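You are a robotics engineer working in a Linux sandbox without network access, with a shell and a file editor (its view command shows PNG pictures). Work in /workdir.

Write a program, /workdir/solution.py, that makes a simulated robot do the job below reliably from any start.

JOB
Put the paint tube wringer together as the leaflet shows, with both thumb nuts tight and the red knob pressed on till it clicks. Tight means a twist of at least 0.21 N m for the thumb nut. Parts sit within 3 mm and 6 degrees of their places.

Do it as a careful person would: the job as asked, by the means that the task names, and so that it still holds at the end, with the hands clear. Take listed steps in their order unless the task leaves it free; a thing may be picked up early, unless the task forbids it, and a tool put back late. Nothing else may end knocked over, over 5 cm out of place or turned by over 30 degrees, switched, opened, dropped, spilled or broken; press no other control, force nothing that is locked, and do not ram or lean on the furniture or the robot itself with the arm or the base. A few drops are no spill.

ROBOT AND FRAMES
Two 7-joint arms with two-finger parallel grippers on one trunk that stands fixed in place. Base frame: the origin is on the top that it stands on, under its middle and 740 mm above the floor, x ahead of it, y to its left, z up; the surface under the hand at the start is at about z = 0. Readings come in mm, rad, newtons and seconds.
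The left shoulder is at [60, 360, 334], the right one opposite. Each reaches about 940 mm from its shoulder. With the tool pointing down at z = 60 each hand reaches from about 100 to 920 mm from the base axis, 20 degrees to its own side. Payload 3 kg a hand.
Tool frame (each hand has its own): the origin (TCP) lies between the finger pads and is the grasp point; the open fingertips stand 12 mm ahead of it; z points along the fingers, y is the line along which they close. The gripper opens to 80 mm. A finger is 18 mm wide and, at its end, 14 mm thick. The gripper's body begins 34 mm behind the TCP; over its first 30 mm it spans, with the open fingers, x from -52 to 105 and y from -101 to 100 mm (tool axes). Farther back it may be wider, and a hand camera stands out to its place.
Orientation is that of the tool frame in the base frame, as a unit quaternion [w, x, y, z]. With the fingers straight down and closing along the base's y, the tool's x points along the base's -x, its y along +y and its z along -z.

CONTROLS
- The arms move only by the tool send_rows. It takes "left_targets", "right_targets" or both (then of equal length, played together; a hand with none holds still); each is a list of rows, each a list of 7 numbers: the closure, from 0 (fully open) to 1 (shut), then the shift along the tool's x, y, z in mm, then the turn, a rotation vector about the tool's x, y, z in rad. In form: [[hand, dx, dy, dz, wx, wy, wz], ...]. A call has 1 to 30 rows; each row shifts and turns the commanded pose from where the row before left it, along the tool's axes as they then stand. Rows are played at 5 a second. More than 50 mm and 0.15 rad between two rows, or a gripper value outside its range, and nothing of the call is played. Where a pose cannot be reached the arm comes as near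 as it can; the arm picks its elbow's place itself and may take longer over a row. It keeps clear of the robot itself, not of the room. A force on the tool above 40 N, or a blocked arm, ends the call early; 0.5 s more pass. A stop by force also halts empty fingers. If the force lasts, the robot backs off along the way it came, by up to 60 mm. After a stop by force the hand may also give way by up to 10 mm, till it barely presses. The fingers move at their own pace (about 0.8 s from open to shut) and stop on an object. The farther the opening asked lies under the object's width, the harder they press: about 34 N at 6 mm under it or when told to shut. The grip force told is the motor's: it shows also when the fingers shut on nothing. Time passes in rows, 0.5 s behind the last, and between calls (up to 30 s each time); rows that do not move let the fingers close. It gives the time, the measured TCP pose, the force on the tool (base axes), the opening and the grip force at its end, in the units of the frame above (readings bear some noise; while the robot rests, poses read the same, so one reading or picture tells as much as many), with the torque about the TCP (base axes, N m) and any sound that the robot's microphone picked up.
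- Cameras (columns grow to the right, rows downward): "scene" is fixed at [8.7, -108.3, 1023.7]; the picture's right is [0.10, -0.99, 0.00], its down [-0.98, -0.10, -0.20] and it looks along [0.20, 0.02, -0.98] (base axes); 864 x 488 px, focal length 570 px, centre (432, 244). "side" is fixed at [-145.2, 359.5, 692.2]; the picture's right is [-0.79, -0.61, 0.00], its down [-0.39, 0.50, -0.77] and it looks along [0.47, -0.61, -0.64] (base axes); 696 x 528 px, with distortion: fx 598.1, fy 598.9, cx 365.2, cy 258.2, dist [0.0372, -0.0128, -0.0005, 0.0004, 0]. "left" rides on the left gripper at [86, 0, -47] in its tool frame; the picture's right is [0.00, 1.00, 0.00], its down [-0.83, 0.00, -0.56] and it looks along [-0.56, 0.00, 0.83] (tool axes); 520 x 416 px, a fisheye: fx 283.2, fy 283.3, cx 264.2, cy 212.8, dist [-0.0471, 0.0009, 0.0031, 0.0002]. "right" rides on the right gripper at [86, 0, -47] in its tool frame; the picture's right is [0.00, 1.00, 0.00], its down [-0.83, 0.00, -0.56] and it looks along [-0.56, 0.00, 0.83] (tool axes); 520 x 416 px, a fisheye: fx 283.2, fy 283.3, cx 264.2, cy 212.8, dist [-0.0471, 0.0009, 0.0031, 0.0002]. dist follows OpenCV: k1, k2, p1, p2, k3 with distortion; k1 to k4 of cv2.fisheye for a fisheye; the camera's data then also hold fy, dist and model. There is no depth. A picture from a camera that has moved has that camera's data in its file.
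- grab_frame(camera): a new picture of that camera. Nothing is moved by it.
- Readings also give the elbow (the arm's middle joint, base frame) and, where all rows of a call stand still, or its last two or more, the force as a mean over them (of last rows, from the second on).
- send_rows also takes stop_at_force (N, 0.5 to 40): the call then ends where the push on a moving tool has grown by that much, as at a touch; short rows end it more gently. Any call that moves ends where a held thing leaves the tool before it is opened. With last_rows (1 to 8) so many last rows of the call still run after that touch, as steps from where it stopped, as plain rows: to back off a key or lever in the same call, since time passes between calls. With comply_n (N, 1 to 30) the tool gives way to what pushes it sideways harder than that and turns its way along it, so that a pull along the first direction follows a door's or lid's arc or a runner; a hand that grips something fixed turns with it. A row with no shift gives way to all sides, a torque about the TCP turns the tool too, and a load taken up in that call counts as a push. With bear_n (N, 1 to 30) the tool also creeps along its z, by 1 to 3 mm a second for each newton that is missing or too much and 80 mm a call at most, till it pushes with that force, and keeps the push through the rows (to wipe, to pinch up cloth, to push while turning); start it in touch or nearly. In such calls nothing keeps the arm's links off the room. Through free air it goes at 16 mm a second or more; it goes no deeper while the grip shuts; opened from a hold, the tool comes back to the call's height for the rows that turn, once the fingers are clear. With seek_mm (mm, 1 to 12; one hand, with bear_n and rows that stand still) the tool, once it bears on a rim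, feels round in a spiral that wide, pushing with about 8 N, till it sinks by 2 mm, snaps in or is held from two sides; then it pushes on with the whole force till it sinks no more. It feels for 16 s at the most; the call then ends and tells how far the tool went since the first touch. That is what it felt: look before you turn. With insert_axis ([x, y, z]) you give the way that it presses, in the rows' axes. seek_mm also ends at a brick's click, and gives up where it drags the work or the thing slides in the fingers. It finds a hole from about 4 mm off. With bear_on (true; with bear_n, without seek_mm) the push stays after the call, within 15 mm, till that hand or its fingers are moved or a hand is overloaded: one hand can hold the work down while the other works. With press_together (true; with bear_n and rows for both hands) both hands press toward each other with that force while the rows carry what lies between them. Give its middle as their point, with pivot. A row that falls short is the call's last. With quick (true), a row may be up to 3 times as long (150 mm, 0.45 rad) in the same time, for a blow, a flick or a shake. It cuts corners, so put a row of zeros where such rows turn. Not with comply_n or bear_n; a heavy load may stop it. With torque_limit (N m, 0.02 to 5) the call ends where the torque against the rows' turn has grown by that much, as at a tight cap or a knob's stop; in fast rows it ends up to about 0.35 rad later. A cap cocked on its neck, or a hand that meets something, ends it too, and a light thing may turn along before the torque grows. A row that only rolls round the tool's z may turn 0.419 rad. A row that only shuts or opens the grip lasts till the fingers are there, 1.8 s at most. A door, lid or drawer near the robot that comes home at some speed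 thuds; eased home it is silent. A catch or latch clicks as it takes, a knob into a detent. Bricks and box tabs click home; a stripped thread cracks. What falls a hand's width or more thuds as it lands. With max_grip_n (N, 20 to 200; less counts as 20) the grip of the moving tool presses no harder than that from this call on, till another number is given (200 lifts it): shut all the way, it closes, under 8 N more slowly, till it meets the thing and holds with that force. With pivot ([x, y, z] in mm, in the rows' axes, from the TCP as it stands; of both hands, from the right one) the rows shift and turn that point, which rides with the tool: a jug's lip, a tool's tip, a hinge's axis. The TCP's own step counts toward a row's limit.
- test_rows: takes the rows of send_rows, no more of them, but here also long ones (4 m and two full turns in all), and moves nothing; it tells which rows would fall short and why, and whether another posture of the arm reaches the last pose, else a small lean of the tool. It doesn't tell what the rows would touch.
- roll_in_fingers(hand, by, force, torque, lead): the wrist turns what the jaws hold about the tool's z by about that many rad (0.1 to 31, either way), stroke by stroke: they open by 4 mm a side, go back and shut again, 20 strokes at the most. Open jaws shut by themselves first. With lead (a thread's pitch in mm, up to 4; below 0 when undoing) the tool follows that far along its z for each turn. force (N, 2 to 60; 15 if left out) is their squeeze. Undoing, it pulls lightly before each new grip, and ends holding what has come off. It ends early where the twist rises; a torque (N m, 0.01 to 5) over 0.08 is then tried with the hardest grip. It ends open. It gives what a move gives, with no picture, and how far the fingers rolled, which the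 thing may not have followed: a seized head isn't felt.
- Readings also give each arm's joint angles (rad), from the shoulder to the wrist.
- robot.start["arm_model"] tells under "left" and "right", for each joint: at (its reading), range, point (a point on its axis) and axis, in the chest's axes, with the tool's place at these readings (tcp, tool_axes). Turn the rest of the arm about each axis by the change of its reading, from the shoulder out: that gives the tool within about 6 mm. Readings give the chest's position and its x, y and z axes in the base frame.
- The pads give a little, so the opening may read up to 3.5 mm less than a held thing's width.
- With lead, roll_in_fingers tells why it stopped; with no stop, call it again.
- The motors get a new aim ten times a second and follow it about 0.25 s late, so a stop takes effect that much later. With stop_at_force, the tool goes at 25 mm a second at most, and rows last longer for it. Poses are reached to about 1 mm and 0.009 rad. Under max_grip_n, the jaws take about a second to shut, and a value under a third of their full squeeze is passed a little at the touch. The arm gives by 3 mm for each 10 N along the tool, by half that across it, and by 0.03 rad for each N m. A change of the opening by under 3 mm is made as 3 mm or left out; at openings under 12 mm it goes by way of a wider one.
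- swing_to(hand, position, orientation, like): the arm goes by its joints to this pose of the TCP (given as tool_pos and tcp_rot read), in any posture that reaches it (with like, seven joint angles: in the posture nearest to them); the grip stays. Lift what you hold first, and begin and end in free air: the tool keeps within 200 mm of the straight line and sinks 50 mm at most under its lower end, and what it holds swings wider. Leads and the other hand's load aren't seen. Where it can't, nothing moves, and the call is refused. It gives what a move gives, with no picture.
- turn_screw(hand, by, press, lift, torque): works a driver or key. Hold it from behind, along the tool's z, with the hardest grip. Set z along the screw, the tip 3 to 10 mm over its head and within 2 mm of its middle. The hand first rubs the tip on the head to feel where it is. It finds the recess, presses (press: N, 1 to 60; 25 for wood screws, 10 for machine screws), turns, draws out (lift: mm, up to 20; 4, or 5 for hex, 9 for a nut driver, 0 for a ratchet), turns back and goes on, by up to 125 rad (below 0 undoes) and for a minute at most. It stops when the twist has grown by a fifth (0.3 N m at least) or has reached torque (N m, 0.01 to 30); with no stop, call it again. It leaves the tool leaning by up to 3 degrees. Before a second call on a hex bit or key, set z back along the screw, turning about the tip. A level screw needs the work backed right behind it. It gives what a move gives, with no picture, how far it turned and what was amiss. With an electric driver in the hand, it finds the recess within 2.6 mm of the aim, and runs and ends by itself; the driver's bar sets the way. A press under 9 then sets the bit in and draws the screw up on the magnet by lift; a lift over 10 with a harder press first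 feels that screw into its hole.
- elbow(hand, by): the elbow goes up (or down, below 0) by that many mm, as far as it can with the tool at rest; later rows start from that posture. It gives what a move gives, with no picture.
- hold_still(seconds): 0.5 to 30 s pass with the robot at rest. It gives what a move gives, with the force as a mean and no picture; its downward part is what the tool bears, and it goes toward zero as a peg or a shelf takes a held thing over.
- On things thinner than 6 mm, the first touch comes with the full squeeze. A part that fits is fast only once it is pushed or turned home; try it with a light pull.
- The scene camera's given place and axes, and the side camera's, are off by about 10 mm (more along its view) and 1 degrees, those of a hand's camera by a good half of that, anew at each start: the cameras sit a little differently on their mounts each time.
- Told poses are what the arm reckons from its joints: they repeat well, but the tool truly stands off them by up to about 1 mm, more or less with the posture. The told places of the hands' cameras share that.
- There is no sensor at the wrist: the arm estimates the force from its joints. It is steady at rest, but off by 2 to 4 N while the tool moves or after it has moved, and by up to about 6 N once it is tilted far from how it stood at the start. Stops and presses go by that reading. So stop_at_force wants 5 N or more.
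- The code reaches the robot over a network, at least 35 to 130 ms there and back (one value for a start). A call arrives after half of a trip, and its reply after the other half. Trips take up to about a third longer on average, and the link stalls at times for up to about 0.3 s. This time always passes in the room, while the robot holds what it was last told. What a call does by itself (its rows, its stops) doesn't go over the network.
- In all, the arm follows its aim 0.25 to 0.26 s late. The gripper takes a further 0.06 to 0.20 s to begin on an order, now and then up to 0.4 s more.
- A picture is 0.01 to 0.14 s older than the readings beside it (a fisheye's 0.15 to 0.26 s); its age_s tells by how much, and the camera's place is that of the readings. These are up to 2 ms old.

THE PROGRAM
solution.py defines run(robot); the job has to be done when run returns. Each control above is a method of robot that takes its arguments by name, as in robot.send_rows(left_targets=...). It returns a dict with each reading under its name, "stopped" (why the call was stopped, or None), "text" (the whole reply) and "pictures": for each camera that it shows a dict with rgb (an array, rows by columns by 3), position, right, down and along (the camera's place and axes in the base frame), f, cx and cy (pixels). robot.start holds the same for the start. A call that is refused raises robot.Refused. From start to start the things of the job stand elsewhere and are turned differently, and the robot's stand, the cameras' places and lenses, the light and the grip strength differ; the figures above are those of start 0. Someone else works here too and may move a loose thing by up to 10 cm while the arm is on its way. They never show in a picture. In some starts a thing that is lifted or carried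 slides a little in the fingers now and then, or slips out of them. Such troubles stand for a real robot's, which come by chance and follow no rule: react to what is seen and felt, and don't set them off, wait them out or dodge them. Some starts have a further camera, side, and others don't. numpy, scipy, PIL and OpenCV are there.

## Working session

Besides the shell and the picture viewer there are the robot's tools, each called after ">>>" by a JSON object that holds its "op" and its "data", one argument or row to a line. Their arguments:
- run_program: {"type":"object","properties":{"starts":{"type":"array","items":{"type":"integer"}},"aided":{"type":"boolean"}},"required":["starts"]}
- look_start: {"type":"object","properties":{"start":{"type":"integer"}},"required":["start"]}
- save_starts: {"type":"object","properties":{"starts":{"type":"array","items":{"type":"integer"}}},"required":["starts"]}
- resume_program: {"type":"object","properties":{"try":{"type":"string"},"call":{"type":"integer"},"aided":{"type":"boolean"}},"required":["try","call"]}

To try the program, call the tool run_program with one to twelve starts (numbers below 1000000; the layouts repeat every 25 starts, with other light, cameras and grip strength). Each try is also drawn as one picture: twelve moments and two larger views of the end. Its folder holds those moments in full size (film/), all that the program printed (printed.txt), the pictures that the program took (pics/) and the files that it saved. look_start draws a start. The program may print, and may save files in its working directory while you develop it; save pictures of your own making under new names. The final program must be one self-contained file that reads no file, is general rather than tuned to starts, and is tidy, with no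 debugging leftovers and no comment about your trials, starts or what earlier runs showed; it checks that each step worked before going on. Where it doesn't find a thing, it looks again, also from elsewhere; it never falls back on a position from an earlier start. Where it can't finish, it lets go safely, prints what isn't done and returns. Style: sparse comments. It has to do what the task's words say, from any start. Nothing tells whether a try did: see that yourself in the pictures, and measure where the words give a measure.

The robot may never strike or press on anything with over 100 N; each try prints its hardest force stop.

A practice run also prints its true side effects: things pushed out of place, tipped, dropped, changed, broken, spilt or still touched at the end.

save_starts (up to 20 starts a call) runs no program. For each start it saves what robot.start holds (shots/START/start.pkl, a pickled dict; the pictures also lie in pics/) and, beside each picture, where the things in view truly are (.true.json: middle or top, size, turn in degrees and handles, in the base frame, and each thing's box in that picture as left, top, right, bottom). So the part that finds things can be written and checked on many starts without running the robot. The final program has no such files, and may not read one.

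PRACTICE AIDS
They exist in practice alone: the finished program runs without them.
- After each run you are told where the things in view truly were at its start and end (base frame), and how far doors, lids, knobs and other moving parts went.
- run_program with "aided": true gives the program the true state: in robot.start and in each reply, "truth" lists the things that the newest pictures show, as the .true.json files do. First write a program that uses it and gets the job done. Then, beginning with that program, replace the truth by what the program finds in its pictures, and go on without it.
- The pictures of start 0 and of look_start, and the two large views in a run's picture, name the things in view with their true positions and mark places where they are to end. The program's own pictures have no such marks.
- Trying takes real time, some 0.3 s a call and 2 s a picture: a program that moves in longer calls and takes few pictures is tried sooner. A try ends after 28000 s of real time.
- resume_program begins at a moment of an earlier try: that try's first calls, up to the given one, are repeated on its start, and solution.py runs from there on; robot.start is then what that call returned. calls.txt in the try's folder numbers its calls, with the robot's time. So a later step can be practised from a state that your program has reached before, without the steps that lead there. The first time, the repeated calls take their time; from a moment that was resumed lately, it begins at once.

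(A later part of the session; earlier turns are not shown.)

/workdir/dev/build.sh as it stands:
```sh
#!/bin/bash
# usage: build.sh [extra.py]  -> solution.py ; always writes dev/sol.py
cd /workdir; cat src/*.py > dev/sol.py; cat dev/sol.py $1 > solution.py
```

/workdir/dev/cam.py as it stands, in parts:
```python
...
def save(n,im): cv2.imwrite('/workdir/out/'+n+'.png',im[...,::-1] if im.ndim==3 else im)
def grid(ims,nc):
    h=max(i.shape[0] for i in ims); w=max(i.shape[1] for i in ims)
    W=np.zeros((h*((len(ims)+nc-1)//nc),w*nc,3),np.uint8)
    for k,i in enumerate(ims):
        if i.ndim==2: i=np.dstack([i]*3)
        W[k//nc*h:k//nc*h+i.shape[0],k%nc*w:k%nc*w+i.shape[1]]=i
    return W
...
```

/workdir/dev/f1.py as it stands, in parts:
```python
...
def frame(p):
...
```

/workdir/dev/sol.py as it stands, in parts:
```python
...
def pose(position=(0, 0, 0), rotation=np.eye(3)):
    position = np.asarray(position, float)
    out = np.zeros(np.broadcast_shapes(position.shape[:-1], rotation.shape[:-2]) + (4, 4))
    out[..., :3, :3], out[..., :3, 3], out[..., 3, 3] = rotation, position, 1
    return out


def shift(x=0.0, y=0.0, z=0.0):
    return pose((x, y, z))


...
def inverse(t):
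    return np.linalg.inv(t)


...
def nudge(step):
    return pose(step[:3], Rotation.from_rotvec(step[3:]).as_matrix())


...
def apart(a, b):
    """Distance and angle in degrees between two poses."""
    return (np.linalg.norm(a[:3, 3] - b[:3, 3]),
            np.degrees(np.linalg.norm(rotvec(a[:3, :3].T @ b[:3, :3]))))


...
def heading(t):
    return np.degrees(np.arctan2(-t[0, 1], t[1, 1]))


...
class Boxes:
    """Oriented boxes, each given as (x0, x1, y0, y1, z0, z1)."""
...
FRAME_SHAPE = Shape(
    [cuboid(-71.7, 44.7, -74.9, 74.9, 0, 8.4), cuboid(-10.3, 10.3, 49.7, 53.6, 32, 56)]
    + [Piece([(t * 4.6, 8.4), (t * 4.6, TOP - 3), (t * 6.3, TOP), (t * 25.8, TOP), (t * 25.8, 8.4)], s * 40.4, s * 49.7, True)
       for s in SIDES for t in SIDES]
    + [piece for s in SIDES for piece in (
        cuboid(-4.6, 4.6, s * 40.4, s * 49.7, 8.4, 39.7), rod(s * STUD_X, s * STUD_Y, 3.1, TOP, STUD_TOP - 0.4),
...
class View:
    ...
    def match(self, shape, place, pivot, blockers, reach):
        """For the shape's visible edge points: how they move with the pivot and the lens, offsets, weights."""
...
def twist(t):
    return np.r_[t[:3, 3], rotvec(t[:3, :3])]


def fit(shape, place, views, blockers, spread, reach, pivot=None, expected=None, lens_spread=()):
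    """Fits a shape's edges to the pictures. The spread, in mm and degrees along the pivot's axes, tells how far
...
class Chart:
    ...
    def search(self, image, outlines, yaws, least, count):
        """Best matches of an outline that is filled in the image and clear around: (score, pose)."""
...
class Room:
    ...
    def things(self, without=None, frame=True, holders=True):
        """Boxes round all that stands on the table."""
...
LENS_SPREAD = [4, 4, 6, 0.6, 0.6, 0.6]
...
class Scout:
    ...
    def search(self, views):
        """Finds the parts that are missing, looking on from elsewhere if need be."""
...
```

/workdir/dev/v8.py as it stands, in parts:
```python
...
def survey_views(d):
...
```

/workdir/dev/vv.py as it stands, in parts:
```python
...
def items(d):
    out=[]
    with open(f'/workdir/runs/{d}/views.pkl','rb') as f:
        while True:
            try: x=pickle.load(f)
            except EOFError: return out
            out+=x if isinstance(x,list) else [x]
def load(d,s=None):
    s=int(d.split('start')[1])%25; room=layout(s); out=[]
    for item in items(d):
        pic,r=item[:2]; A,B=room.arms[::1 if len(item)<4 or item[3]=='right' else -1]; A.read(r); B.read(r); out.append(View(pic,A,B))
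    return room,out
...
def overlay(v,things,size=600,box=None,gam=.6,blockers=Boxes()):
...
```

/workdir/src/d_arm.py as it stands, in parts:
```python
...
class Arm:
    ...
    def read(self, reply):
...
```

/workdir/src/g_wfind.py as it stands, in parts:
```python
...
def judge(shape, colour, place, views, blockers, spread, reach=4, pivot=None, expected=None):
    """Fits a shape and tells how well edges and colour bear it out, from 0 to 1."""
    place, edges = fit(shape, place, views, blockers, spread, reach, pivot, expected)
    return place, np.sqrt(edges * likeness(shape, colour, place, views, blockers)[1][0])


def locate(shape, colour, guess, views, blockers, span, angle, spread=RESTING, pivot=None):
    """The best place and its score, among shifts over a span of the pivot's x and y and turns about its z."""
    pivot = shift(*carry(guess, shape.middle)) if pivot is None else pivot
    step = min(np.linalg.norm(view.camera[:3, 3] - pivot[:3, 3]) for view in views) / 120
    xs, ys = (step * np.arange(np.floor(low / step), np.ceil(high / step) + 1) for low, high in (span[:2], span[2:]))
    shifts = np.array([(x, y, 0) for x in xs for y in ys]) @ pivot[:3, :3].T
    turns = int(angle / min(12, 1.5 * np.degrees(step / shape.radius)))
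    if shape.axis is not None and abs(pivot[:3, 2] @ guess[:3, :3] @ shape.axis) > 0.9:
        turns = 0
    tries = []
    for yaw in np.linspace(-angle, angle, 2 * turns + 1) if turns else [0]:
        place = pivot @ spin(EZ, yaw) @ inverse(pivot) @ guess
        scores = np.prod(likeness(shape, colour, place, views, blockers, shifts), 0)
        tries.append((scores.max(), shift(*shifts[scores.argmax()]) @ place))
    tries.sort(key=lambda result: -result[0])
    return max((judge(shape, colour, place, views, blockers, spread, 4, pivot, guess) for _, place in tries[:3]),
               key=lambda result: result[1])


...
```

View /workdir/out/a.png

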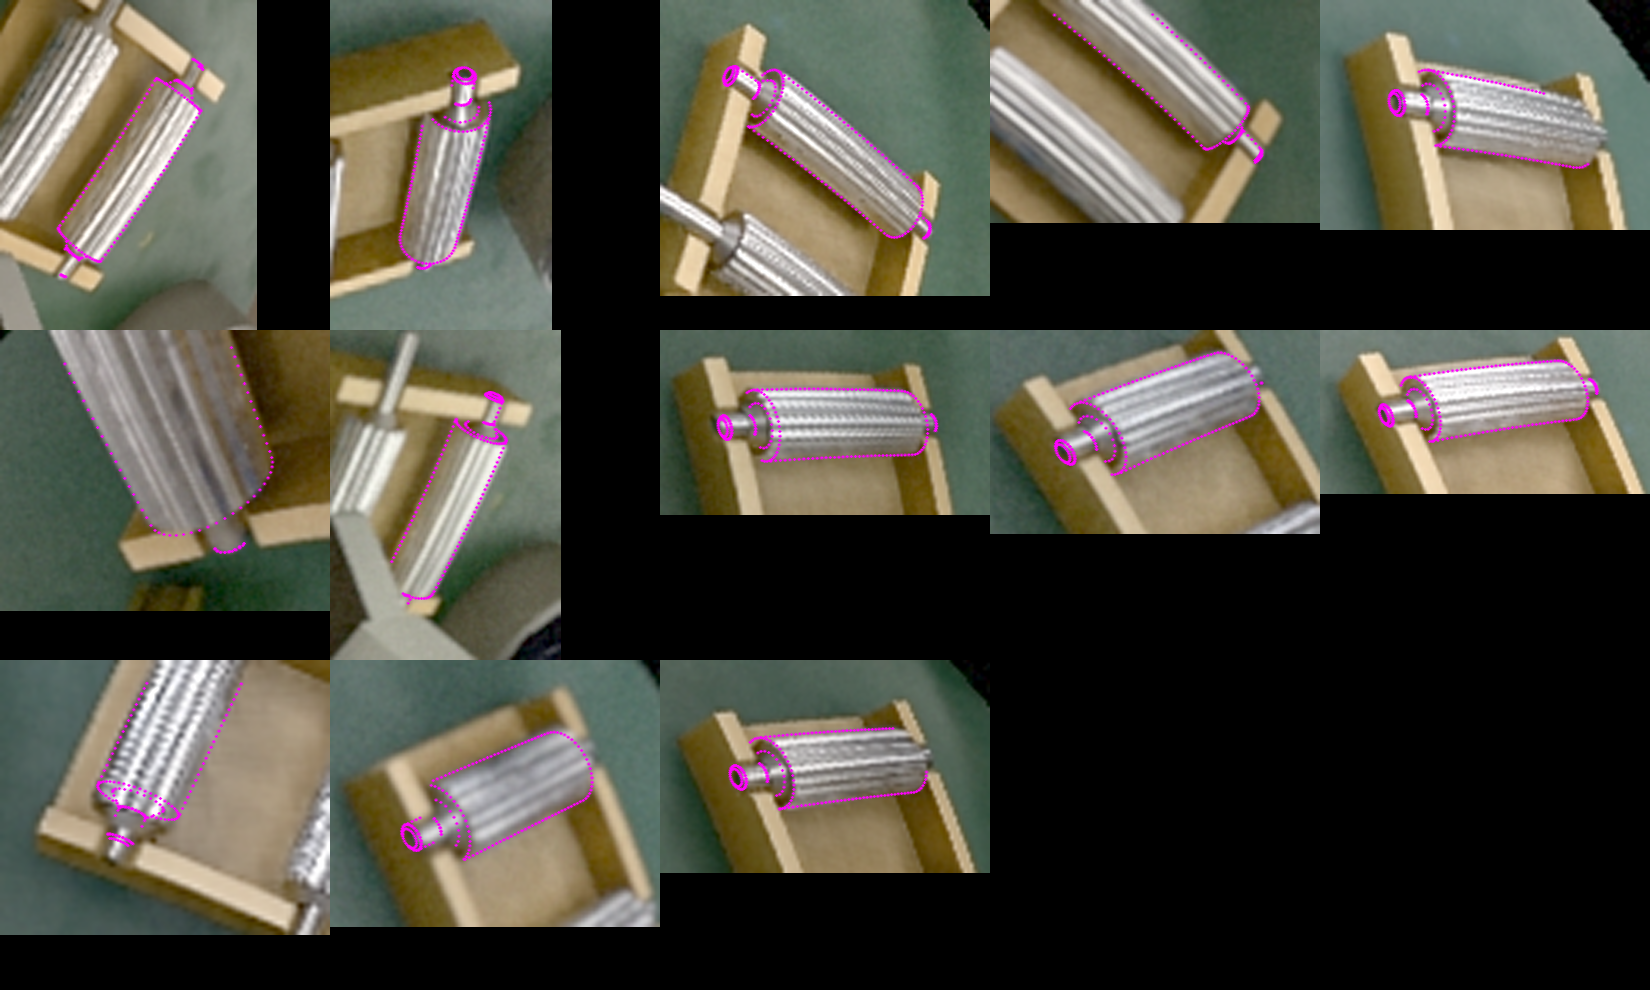

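```bash
cd /workdir; python - <<'EOF'
p='/workdir/src/g_wfind.py'; s=open(p).read()
s=s.replace("""    return max((judge(shape, colour, place, views, blockers, spread, 4, pivot, guess) for _, place in tries[:3]),
               key=lambda result: result[1])""","""    return max((judge(shape, colour, place, views, blockers, spread, 4, pivot, guess if angle < 45 else place)
                for _, place in tries[:3]), key=lambda result: result[1])""")
open(p,'w').write(s)
EOF
dev/build.sh; cd dev; cat > c2.py <<'EOF'
from v8 import *
d=sys.argv[1]
room,room0,views=survey_views(d); A=views[0].arm
for v in views: v.arm=A
cal=views[-4:]; true=shift(310,round(room.frame[1,3]/50)*50)
bl=room.things(frame=False); lens0=A.lens
print([ (v.tool[:3,3].round().tolist(), round(heading(v.tool))) for v in cal])
ims=[overlay(v,[(FRAME_SHAPE,room.frame)],480) for v in cal]
rng=np.random.default_rng(0); res=[]
for k in range(8):
    A.lens=lens0@nudge(rng.normal(size=6)*[2,2,4,.005,.005,.01]); place=true
    for reach in (10,6): place,share=fit(FRAME_SHAPE,place,cal,bl,(.1,.1,.5,.1,.1,.05),reach,lens_spread=LENS_SPREAD)
    place,share=fit(FRAME_SHAPE,place,cal,bl,(15,15,.7,.3,.3,20),4,lens_spread=LENS_SPREAD)
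    print(round(share,2),twist(A.lens)*[1,1,1,57,57,57],twist(inverse(true)@place)*[1,1,1,57,57,57]); res.append((share,place,A.lens))
_,place,A.lens=max(res,key=lambda r:r[0])
ims+=[overlay(v,[(FRAME_SHAPE,place)],480) for v in cal]
cam.save('a',cam.grid(ims,4))
EOF
python c2.py 027_start12
```

```text
[([294.0, -429.0, 155.0], 90), ([338.0, -345.0, 177.0], 0), ([294.0, -261.0, 154.0], -90), ([338.0, -345.0, 177.0], -180)]
0.58 [-3.68 -2.22 -6.72  0.13 -0.49  0.41] [-0.33  1.47  0.15  0.23  0.13 -0.52]
0.57 [-3.63 -2.2  -6.72  0.14 -0.51  0.42] [-0.34  1.48  0.16  0.23  0.13 -0.52]
0.58 [-3.58 -2.24 -6.72  0.13 -0.52  0.42] [-0.34  1.49  0.15  0.24  0.13 -0.53]
0.57 [-3.79 -2.24 -6.73  0.12 -0.45  0.41] [-0.33  1.44  0.15  0.22  0.13 -0.51]
0.58 [-3.86 -2.16 -6.71  0.14 -0.43  0.39] [-0.33  1.47  0.18  0.22  0.12 -0.46]
0.58 [-3.68 -2.21 -6.73  0.13 -0.49  0.42] [-0.34  1.47  0.16  0.23  0.13 -0.52]
0.57 [-3.77 -2.22 -6.75  0.13 -0.46  0.41] [-0.33  1.43  0.15  0.22  0.13 -0.51]
0.58 [-3.51 -2.21 -6.73  0.13 -0.54  0.43] [-0.34  1.49  0.17  0.23  0.13 -0.55]
```

View /workdir/out/a.png

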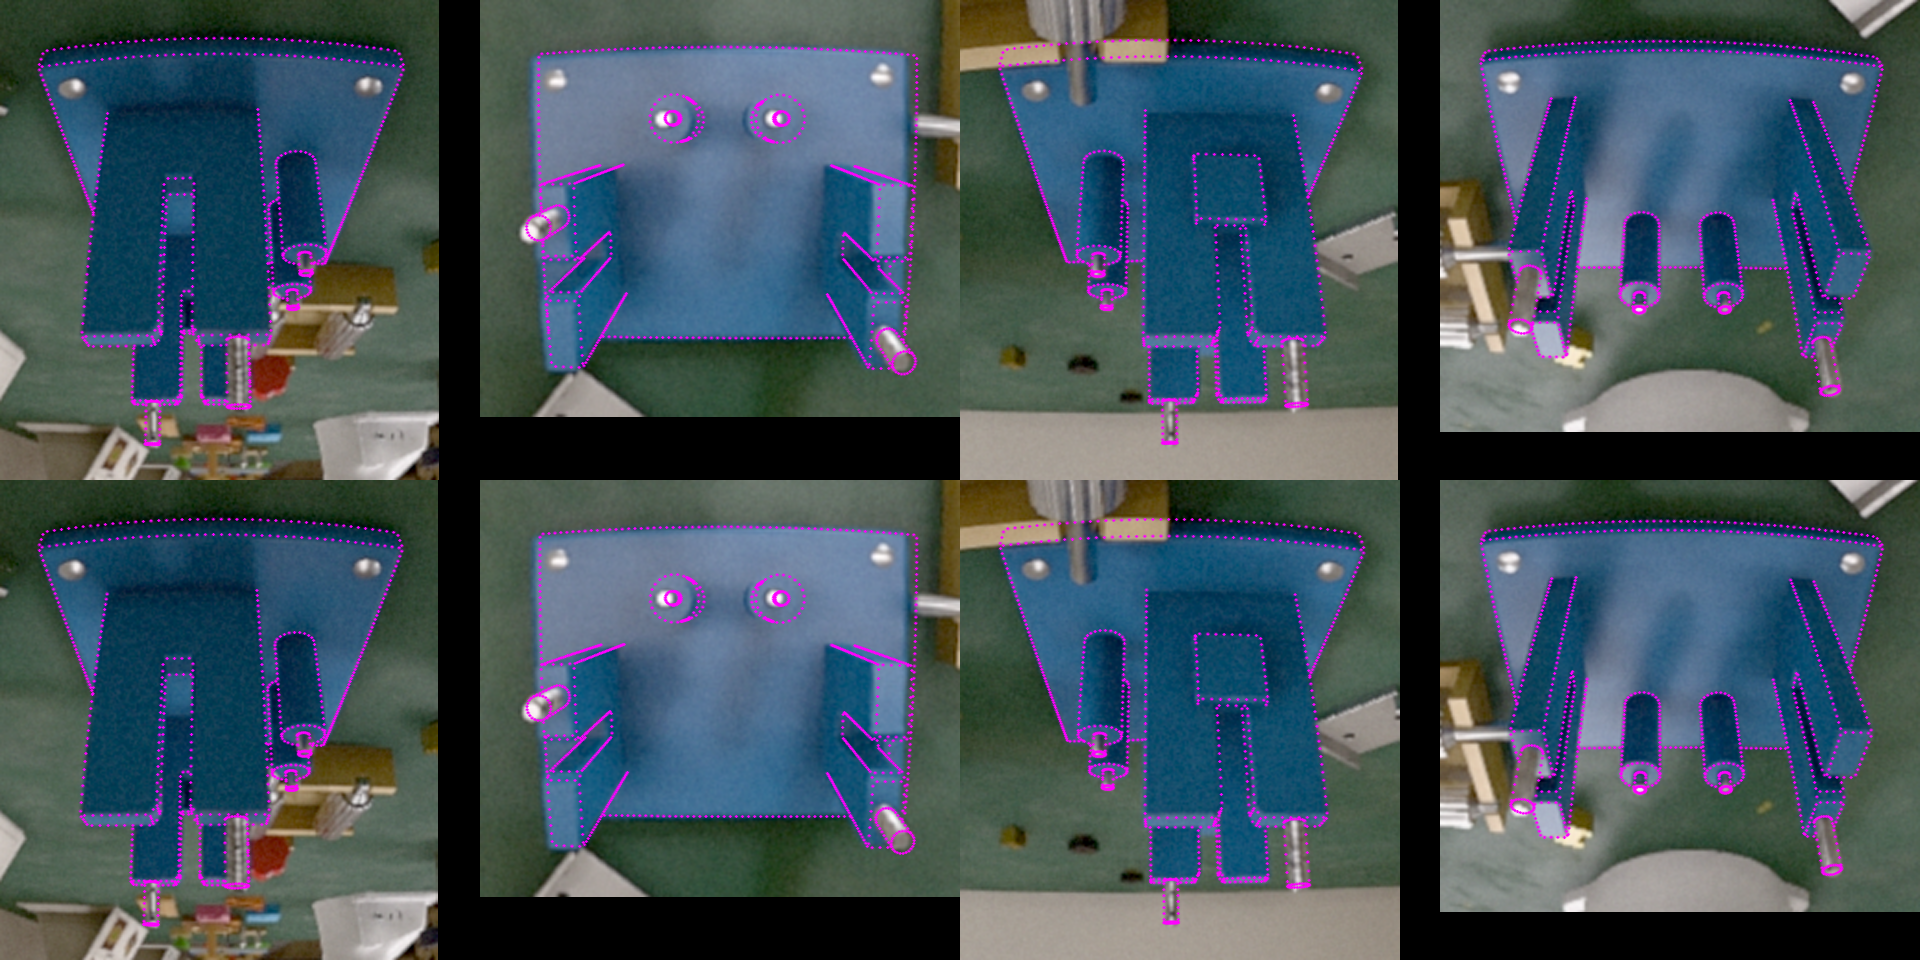

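```bash
cd /workdir; python - <<'EOF'
import re,glob,numpy as np
for d in sorted(glob.glob('runs/027*')):
    L=open(d+'/log.txt').read().split('\n'); prev=None; out=[]
    for a,b in zip(L,L[1:]):
        m=re.match(r'(\d+) (\w+)',a)
        if not m: continue
        p=re.search(r'right_tool_pos: \[(.*?)\]',b); r=re.search(r'right_tcp_rot: \[(.*?)\]',b)
        if not p: continue
        p=np.array(p.group(1).split(','),float); r=np.array(r.group(1).split(','),float)
        if m.group(2)=='hold_still' and prev is not None: out.append('%.1f/%.1f'%(np.linalg.norm(p-prev[0]),114*min(np.linalg.norm(r-prev[1]),np.linalg.norm(r+prev[1]))))
        prev=p,r
    print(d,*out)
EOF
grep -n -A1 -E "^(3[0-9]) " runs/027_start12/log.txt | cut -c1-330 | head -40
```

```text
runs/027_start0 0.2/0.1 0.3/0.2 0.1/0.1 0.1/0.2 0.5/0.4 0.3/0.1 0.6/0.1 0.1/0.1 0.0/0.0 0.1/0.1
runs/027_start1 0.2/0.3 0.3/0.2 0.7/0.1 0.0/0.2 0.1/0.2 0.2/0.2 0.2/0.0 0.5/0.2 0.1/0.2 0.1/0.2
runs/027_start10 0.1/0.0 0.6/0.3 0.3/0.1 0.1/0.0 0.9/0.7 0.1/0.1 0.1/0.1 0.4/0.3 0.1/0.0 0.9/0.0
runs/027_start11 0.3/0.0 0.1/0.2 0.0/0.0 0.1/0.0 0.2/0.4 0.2/0.2 0.1/0.0 0.2/0.1 0.2/0.3 0.1/0.0
runs/027_start12 0.1/0.2 0.4/0.2 0.4/0.0 0.0/0.2 0.0/0.2 0.4/0.3 0.1/0.1 0.1/0.0 0.1/0.2 0.2/0.3
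runs/027_start13 0.1/0.1 0.3/0.2 0.2/0.2 0.0/0.0 0.4/0.2 0.2/0.2 0.2/0.2 0.2/0.3 0.0/0.0 0.4/0.2
runs/027_start3 0.1/0.2 0.4/0.4 0.2/0.3 0.1/0.0 0.2/0.3 0.4/0.4 0.5/0.2 0.2/0.2 0.0/0.2 0.5/0.3
runs/027_start4 0.1/0.2 0.1/0.2 0.3/0.2 0.0/0.2 1.0/0.4 0.1/0.3 0.1/0.2 0.2/0.1 0.5/0.3 0.8/0.3
runs/027_start6 0.2/0.1 0.6/0.2 0.2/0.2 0.0/0.2 0.2/0.2 0.2/0.2 0.1/0.2 0.1/0.1 0.3/0.3 0.2/0.3
runs/027_start7 0.1/0.1 0.3/0.2 0.1/0.3 0.0/0.2 0.1/0.1 0.2/0.2 0.2/0.1 0.0/0.1 0.0/0.2 0.1/0.2
runs/027_start8 0.2/0.2 0.7/0.3 0.2/0.3 0.0/0.2 1.0/0.5 0.1/0.3 0.2/0.1 0.2/0.3 0.0/0.1 0.3/0.3
runs/027_start9 0.2/0.2 0.2/0.2 0.2/0.1 0.4/0.2 0.4/0.1 0.2/0.1 0.1/0.2 0.1/0.2 0.1/0.2 0.0/0.1
59:30 swing_to ation': [-0.09822462559470484, -0.34014652119437255, 0.9345448862875817, -0.03575083998841473], 'like': [-0.7831535652294344, -0.777627873268294, 0.02289382287869479, 2.8329763412590174, -0.21408211002084787, 1.1177325436163992, -1.3677399999999982]} 
60-    clock: 37.2 | right_tool_pos: [252.9, -589.3, 304.7] | right_tcp_rot: [-0.097, -0.34, 0.934, -0.038] | right_wrist_force: [-1.0, -0.4, -0.2] | right_moment: [-0.14, -0.19, -0.05] | right_gripper_width: 80.0 | right_finger_force: 0.0 | right_joint angles: [-0.752, -0.782, -0.005, 2.836, -0.236, 1.119, -1.347] | right_elbow
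61:31 hold_still {'seconds': 0.5} 
62-    clock: 38.2 | right_tool_pos: [253.1, -589.4, 305.0] | right_tcp_rot: [-0.098, -0.341, 0.934, -0.036] | right_wrist_force: [-0.2, -0.2, 0.0] | right_mean force: [-0.27, -0.34, -0.01] | right_moment: [-0.13, -0.17, -0.06] | right_gripper_width: 80.0 | right_finger_force: 0.0 | right_joint angles: [-0.752, -0.777, -0.005, 2
63:32 grab_frame {'camera': 'right'} 
64-    taken
65:33 swing_to orientation': [0.2418447626479753, -0.6644630243886747, 0.6644630243886748, 0.24184476264797525], 'like': [-1.6844680918358745, -0.6197468066896774, 1.1346759555930923, 2.8887886811595975, 1.0171572362806298, 1.4443603624139287, -2.9877399999999996]} 
66-    clock: 43.9 | right_tool_pos: [294.0, -428.8, 154.6] | right_tcp_rot: [-0.242, 0.664, -0.664, -0.243] | right_wrist_force: [-0.8, -1.5, 1.6] | right_moment: [-0.31, -0.02, -0.09] | right_gripper_width: 80.0 | right_finger_force: 0.0 | right_joint angles: [-1.607, -0.538, 1.047, 2.896, 0.965, 1.374, -2.948] | right_elbow: 
67:34 hold_still {'seconds': 0.5} 
68-    clock: 45.0 | right_tool_pos: [293.9, -428.8, 154.7] | right_tcp_rot: [-0.242, 0.665, -0.664, -0.243] | right_wrist_force: [-0.9, -1.5, 1.5] | right_mean force: [-0.9, -1.47, 1.57] | right_moment: [-0.31, -0.03, -0.1] | right_gripper_width: 80.0 | right_finger_force: 0.1 | right_joint angles: [-1.606, -0.538, 1.047, 2.896
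69:35 grab_frame {'camera': 'right'} 
70-    taken
71:36 swing_to -345.0, 176.9600407021681], 'orientation': [-0.17364817766693036, 0.0, 0.9848077530122081, 0.0], 'like': [-0.6255211663001607, -0.44459588722764964, 0.730681883749492, 2.8323797412545644, 0.3400049064936912, 1.0408997330149035, -0.22773999999999717]} 
72-    clock: 49.6 | right_tool_pos: [338.3, -344.8, 176.8] | right_tcp_rot: [-0.173, -0.001, 0.985, 0.002] | right_wrist_force: [-0.6, 0.3, 0.5] | right_moment: [-0.12, -0.16, 0.03] | right_gripper_width: 80.0 | right_finger_force: 0.0 | right_joint angles: [-0.583, -0.431, 0.684, 2.836, 0.319, 1.031, -0.213] | right_elbow: [26
73:37 hold_still {'seconds': 0.5} 
74-    clock: 50.7 | right_tool_pos: [338.2, -344.8, 176.7] | right_tcp_rot: [-0.173, -0.001, 0.985, 0.002] | right_wrist_force: [-0.7, 0.4, 0.6] | right_mean force: [-0.66, 0.35, 0.59] | right_moment: [-0.14, -0.18, 0.04] | right_gripper_width: 80.0 | right_finger_force: 0.1 | right_joint angles: [-0.583, -0.431, 0.682, 2.836, 
75:38 grab_frame {'camera': 'right'} 
76-    taken
77:39 swing_to ntation': [-0.2079653384369098, -0.3261893851568851, 0.9220241705938942, -0.014910796774031539], 'like': [-0.700161700148121, -0.31960423847320213, 0.8715952671509795, 2.7208436374453466, 0.13439339655188434, 1.0420072282369222, -0.6759164625490077]} 
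78-    clock: 52.4 | right_tool_pos: [367.0, -335.8, 175.0] | right_tcp_rot: [-0.208, -0.326, 0.922, -0.014] | right_wrist_force: [0.4, -0.2, 1.5] | right_moment: [-0.1, -0.23, -0.02] | right_gripper_width: 80.0 | right_finger_force: 0.1 | right_joint angles: [-0.651, -0.302, 0.819, 2.721, 0.112, 1.04, -0.658] | right_elbow: [65
```

```bash
cd /workdir/dev; cat > c3.py <<'EOF'
from v8 import *
for d in sys.argv[1:]:
    room,room0,views=survey_views(d); its=items(d)
    print(d)
    for i,v in list(enumerate(views))[-4:]:
        place,share=fit(FRAME_SHAPE,room.frame,[v],Boxes(),(15,15,5,.01,.01,.01),6)
        print('  ',its[i][0].get('age_s'),twist(inverse(v.tool)@v.told)[:3],round(share,2),(place-room.frame)[:3,3],'sharp %.1f'%np.percentile(np.abs(cv2.Laplacian(v.tones[...,2],-1)),99.5), its[i][1]['right_joint angles'])
room,room0,views=survey_views(sys.argv[1])
cam.save('a',cam.grid([cv2.resize((255*(v.rgb/255)**.7).astype(np.uint8),None,fx=1.7,fy=1.7,interpolation=cv2.INTER_CUBIC) for v in (views[-3],views[-1])],2))
EOF
python c3.py 027_start12 027_start7 027_start8 027_start4 027_start9
```

```text
027_start12
   0.166 [ 85.28   0.46 -46.84] 0.63 [-0.21  0.11 -0.2 ] sharp 42.5 [-1.606, -0.538, 1.047, 2.896, 0.965, 1.374, -2.946]
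   0.172 [ 86.01   0.8  -47.43] 0.53 [ 0.06 -1.75 -0.17] sharp 38.6 [-0.583, -0.431, 0.682, 2.836, 0.319, 1.031, -0.215]
   0.187 [ 85.99  -0.36 -48.37] 0.66 [ 0.31 -0.27  0.31] sharp 32.6 [-1.347, 0.522, 1.997, 2.836, -0.923, 1.386, -3.285]
   0.162 [ 85.58  -0.78 -47.48] 0.73 [ 0.55 -0.18  0.08] sharp 43.2 [-2.175, 0.586, 2.126, 2.817, -0.501, 1.107, -2.688]
027_start7
   0.169 [ 86.27  -0.26 -47.68] 0.84 [ 0.21  0.04 -0.08] sharp 65.1 [1.644, -0.754, -1.07, 2.896, -0.883, 0.894, -0.206]
   0.19 [ 85.5  -0.6 -47.6] 0.73 [-0.13  0.02  0.23] sharp 67.0 [1.712, -0.838, -1.14, 2.882, -0.96, 0.967, 1.424]
   0.168 [ 85.23   0.24 -47.26] 0.73 [ 0.01  0.33 -0.01] sharp 62.3 [1.759, -0.916, -1.192, 2.873, -1.028, 1.035, -3.248]
   0.188 [ 86.09   0.77 -47.43] 0.76 [0.13 0.12 0.07] sharp 60.4 [1.669, -0.782, -1.096, 2.89, -0.913, 0.918, -1.754]
027_start8
   0.226 [ 85.31   0.08 -47.76] 0.69 [-0.02  0.   -0.26] sharp 23.9 [1.429, -0.538, -0.789, 2.88, -0.723, 1.07, -0.318]
   0.228 [ 85.87   0.72 -47.77] 0.68 [0.03 0.15 0.22] sharp 23.1 [1.119, -0.41, -0.853, 2.784, -0.222, 0.988, 0.517]
   0.252 [ 86.27  -0.18 -47.87] 0.64 [-0.09  0.55  0.69] sharp 20.4 [1.6, -0.651, -0.97, 2.866, -0.848, 1.169, -3.363]
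   0.231 [ 85.74  -0.53 -47.45] 0.71 [-0.09  0.2  -0.34] sharp 25.2 [1.276, -0.503, -1.031, 2.775, -0.353, 1.021, -2.525]
027_start4
   0.227 [ 85.68  -0.55 -47.33] 0.73 [ 0.01  0.19 -0.22] sharp 40.9 [-1.48, -0.442, 0.901, 2.899, 0.887, 1.283, -2.887]
   0.237 [ 85.64  -0.04 -47.61] 0.67 [ 0.16 -0.12  0.08] sharp 35.8 [-0.583, -0.428, 0.672, 2.834, 0.302, 1.031, -0.215]
   0.208 [ 85.7    0.34 -47.58] 0.63 [ 0.15 -0.38  0.04] sharp 32.4 [-1.358, 0.532, 1.995, 2.841, -0.934, 1.395, -3.283]
   0.218 [ 86.17   0.07 -47.91] 0.75 [ 0.26 -0.04  0.36] sharp 40.1 [-2.171, 0.595, 2.114, 2.815, -0.517, 1.115, -2.69]
027_start9
   0.152 [ 86.19   0.05 -47.79] 0.74 [-0.15  0.6  -0.23] sharp 57.2 [-1.489, -0.461, 0.935, 2.901, 0.92, 1.299, -2.896]
   0.154 [ 85.82  -0.15 -47.23] 0.72 [ 0.09  0.12 -0.17] sharp 49.3 [-0.688, -0.452, 0.799, 2.817, 0.374, 1.051, -0.25]
   0.168 [ 85.    -0.37 -47.35] 0.72 [-0.03  0.04  0.57] sharp 38.7 [-1.339, 0.506, 1.984, 2.824, -0.92, 1.377, -3.29]
   0.182 [ 85.6    0.52 -47.42] 0.77 [0.22 0.04 0.22] sharp 53.2 [-2.091, 0.639, 2.046, 2.801, -0.564, 1.134, -2.625]
```

View /workdir/out/a.png

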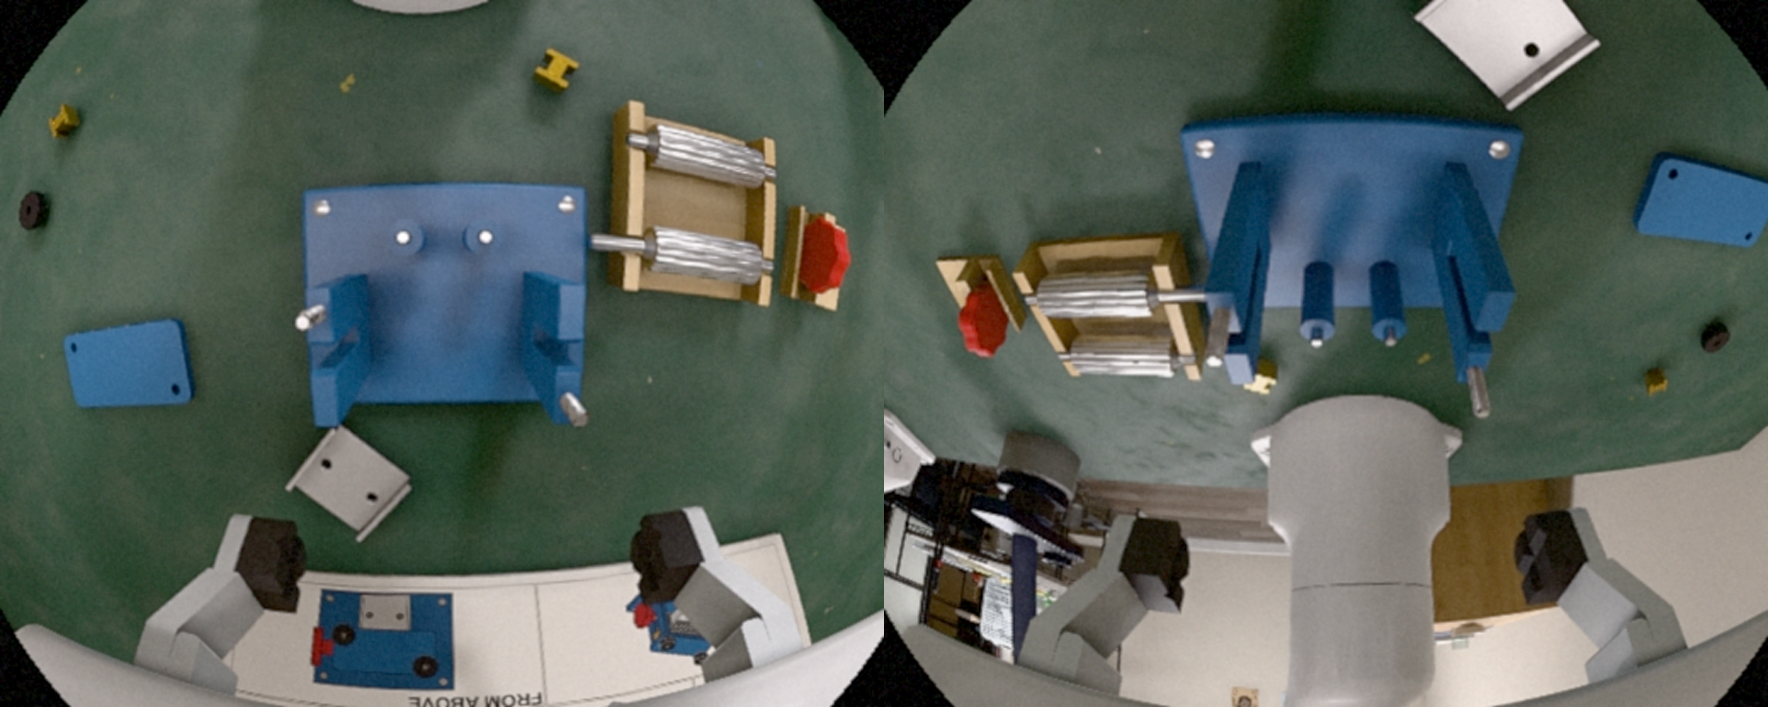

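```bash
cd /workdir/dev; cat > c4.py <<'EOF'
from v8 import *
import glob,os
for d in sorted(os.path.basename(p) for p in glob.glob('../runs/027*')):
    room,room0,views=survey_views(d); A=views[0].arm; lens0=A.lens
    for v in views: v.arm=A; v.told0=v.told
    cal=views[-4:]; true=shift(310,round(room.frame[1,3]/50)*50)
    M=np.array([inverse(v.tool)@v.told for v in views]); mount=pose(M[:,:3,3].mean(0),Rotation.from_matrix(M[:,:3,:3]).mean().as_matrix())
    # model: told = tool@m + delta
    Aa=np.concatenate([np.c_[v.tool[:3,:3],np.eye(3)] for v in views]); b=np.concatenate([v.told[:3,3]-v.tool[:3,3] for v in views]); x=np.linalg.lstsq(Aa,b,rcond=None)[0]
    out=[f'{d[4:]:8s} delta {x[3:]} res {np.std(Aa@x-b):.2f} rot {np.std([apart(m,mount)[1] for m in M]):.2f}']
    for mode in 'abc':
        for v in views:
            v.told=v.told0 if mode=='a' else v.tool@mount
            if mode=='b': v.told=pose(v.told[:3,3],v.told0[:3,:3])
        A.lens=lens0; place=true
        for reach in (10,6): place,share=fit(FRAME_SHAPE,place,cal,room.things(frame=False),(15,15,.7,.3,.3,20),reach,lens_spread=LENS_SPREAD)
        out.append(f'{share:.2f} {(place-true)[:3,3].round(1)} {heading(place):.2f}')
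    print(' | '.join(out))
EOF
python c4.py; python - <<'EOF'
import pickle
x=pickle.load(open('/workdir/runs/027_start12/views.pkl','rb')); print({k:v for k,v in x[0].items() if k!='rgb'})
EOF
```

```text
start0   delta [-0.61 -0.3  -0.24] res 0.13 rot 0.03 | 0.75 [-0.5 -0.7  0.5] -0.10 | 0.76 [ 0.1 -0.4  0.4] -0.09 | 0.75 [-0.1 -0.2  0.5] -0.11
start1   delta [0.54 0.34 0.15] res 0.15 rot 0.03 | 0.71 [-0.3  0.1  0.7] -0.01 | 0.69 [-0.9 -0.2  0.4] -0.27 | 0.70 [-0.8 -0.4  0.6] -0.16
start10  delta [-0.35  0.6   0.07] res 0.13 rot 0.03 | 0.74 [ 0.1  0.6 -0. ] -0.04 | 0.74 [ 0.5  0.1 -0.1] -0.04 | 0.74 [ 0.6 -0.3 -0.1] -0.06
start11  delta [0.21 0.6  0.14] res 0.15 rot 0.03 | 0.70 [-0.1  0.2  0.4] 0.03 | 0.68 [-0.4 -0.4 -0.1] -0.01 | 0.69 [-0.3 -0.4  0.3] 0.02
start12  delta [-0.24  0.72  0.12] res 0.12 rot 0.02 | 0.58 [-0.4  1.5  0.1] -0.67 | 0.60 [0.  0.9 0. ] -0.30 | 0.60 [-0.1  0.8  0. ] -0.44
start13  delta [0.67 0.1  0.5 ] res 0.15 rot 0.03 | 0.70 [0.7 0.1 1.2] -0.00 | 0.70 [-0.1 -0.2  0.1] 0.08 | 0.70 [-0.2  0.3  0.2] 0.14
start3   delta [-0.38 -0.33  0.25] res 0.16 rot 0.04 | 0.74 [-0.5 -0.2  0.4] 0.17 | 0.73 [0.1 0.3 0.4] 0.06 | 0.73 [-0.3  0.2  0. ] -0.18
start4   delta [ 0.42 -0.06  0.17] res 0.15 rot 0.04 | 0.69 [ 0.2 -0.1  1.3] -0.02 | 0.70 [-0.2  0.1  0.8] -0.14 | 0.69 [-0.   0.1  0.6] -0.02
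start6   delta [-0.51 -0.2   0.15] res 0.14 rot 0.04 | 0.72 [-0.6  0.1  1.2] -0.13 | 0.71 [0.  0.4 1. ] -0.42 | 0.71 [0.3 0.4 1.1] -0.34
start7   delta [ 0.33 -0.49 -0.73] res 0.13 rot 0.03 | 0.77 [-0.3 -1.4 -0.2] 0.02 | 0.76 [-0.6 -0.8 -0.2] 0.00 | 0.75 [-0.3 -0.6 -0.1] 0.04
start8   delta [-0.13  0.65  0.07] res 0.16 rot 0.04 | 0.67 [-0.   0.6  0.7] 0.07 | 0.67 [0.1 0.1 0.8] 0.03 | 0.68 [-0.1  0.1  0.1] -0.00
start9   delta [-0.23 -0.44  0.14] res 0.15 rot 0.04 | 0.72 [-0.1 -0.1  0. ] -0.11 | 0.71 [ 0.1  0.4 -0.2] -0.13 | 0.72 [0.  0.6 0.1] -0.04
{'position': array([ 308.9, -541.2,  369.6]), 'right': array([ 0.6463, -0.7631,  0.0009]), 'down': array([-0.7072, -0.5986,  0.3761]), 'along': array([-0.2865, -0.2437, -0.9266]), 'f': 283.2, 'cx': 264.2, 'cy': 212.8, 'fy': 283.3, 'dist': array([-0.0471,  0.0009,  0.0031,  0.0002]), 'model': 'fisheye', 'age_s': 0.175}
```

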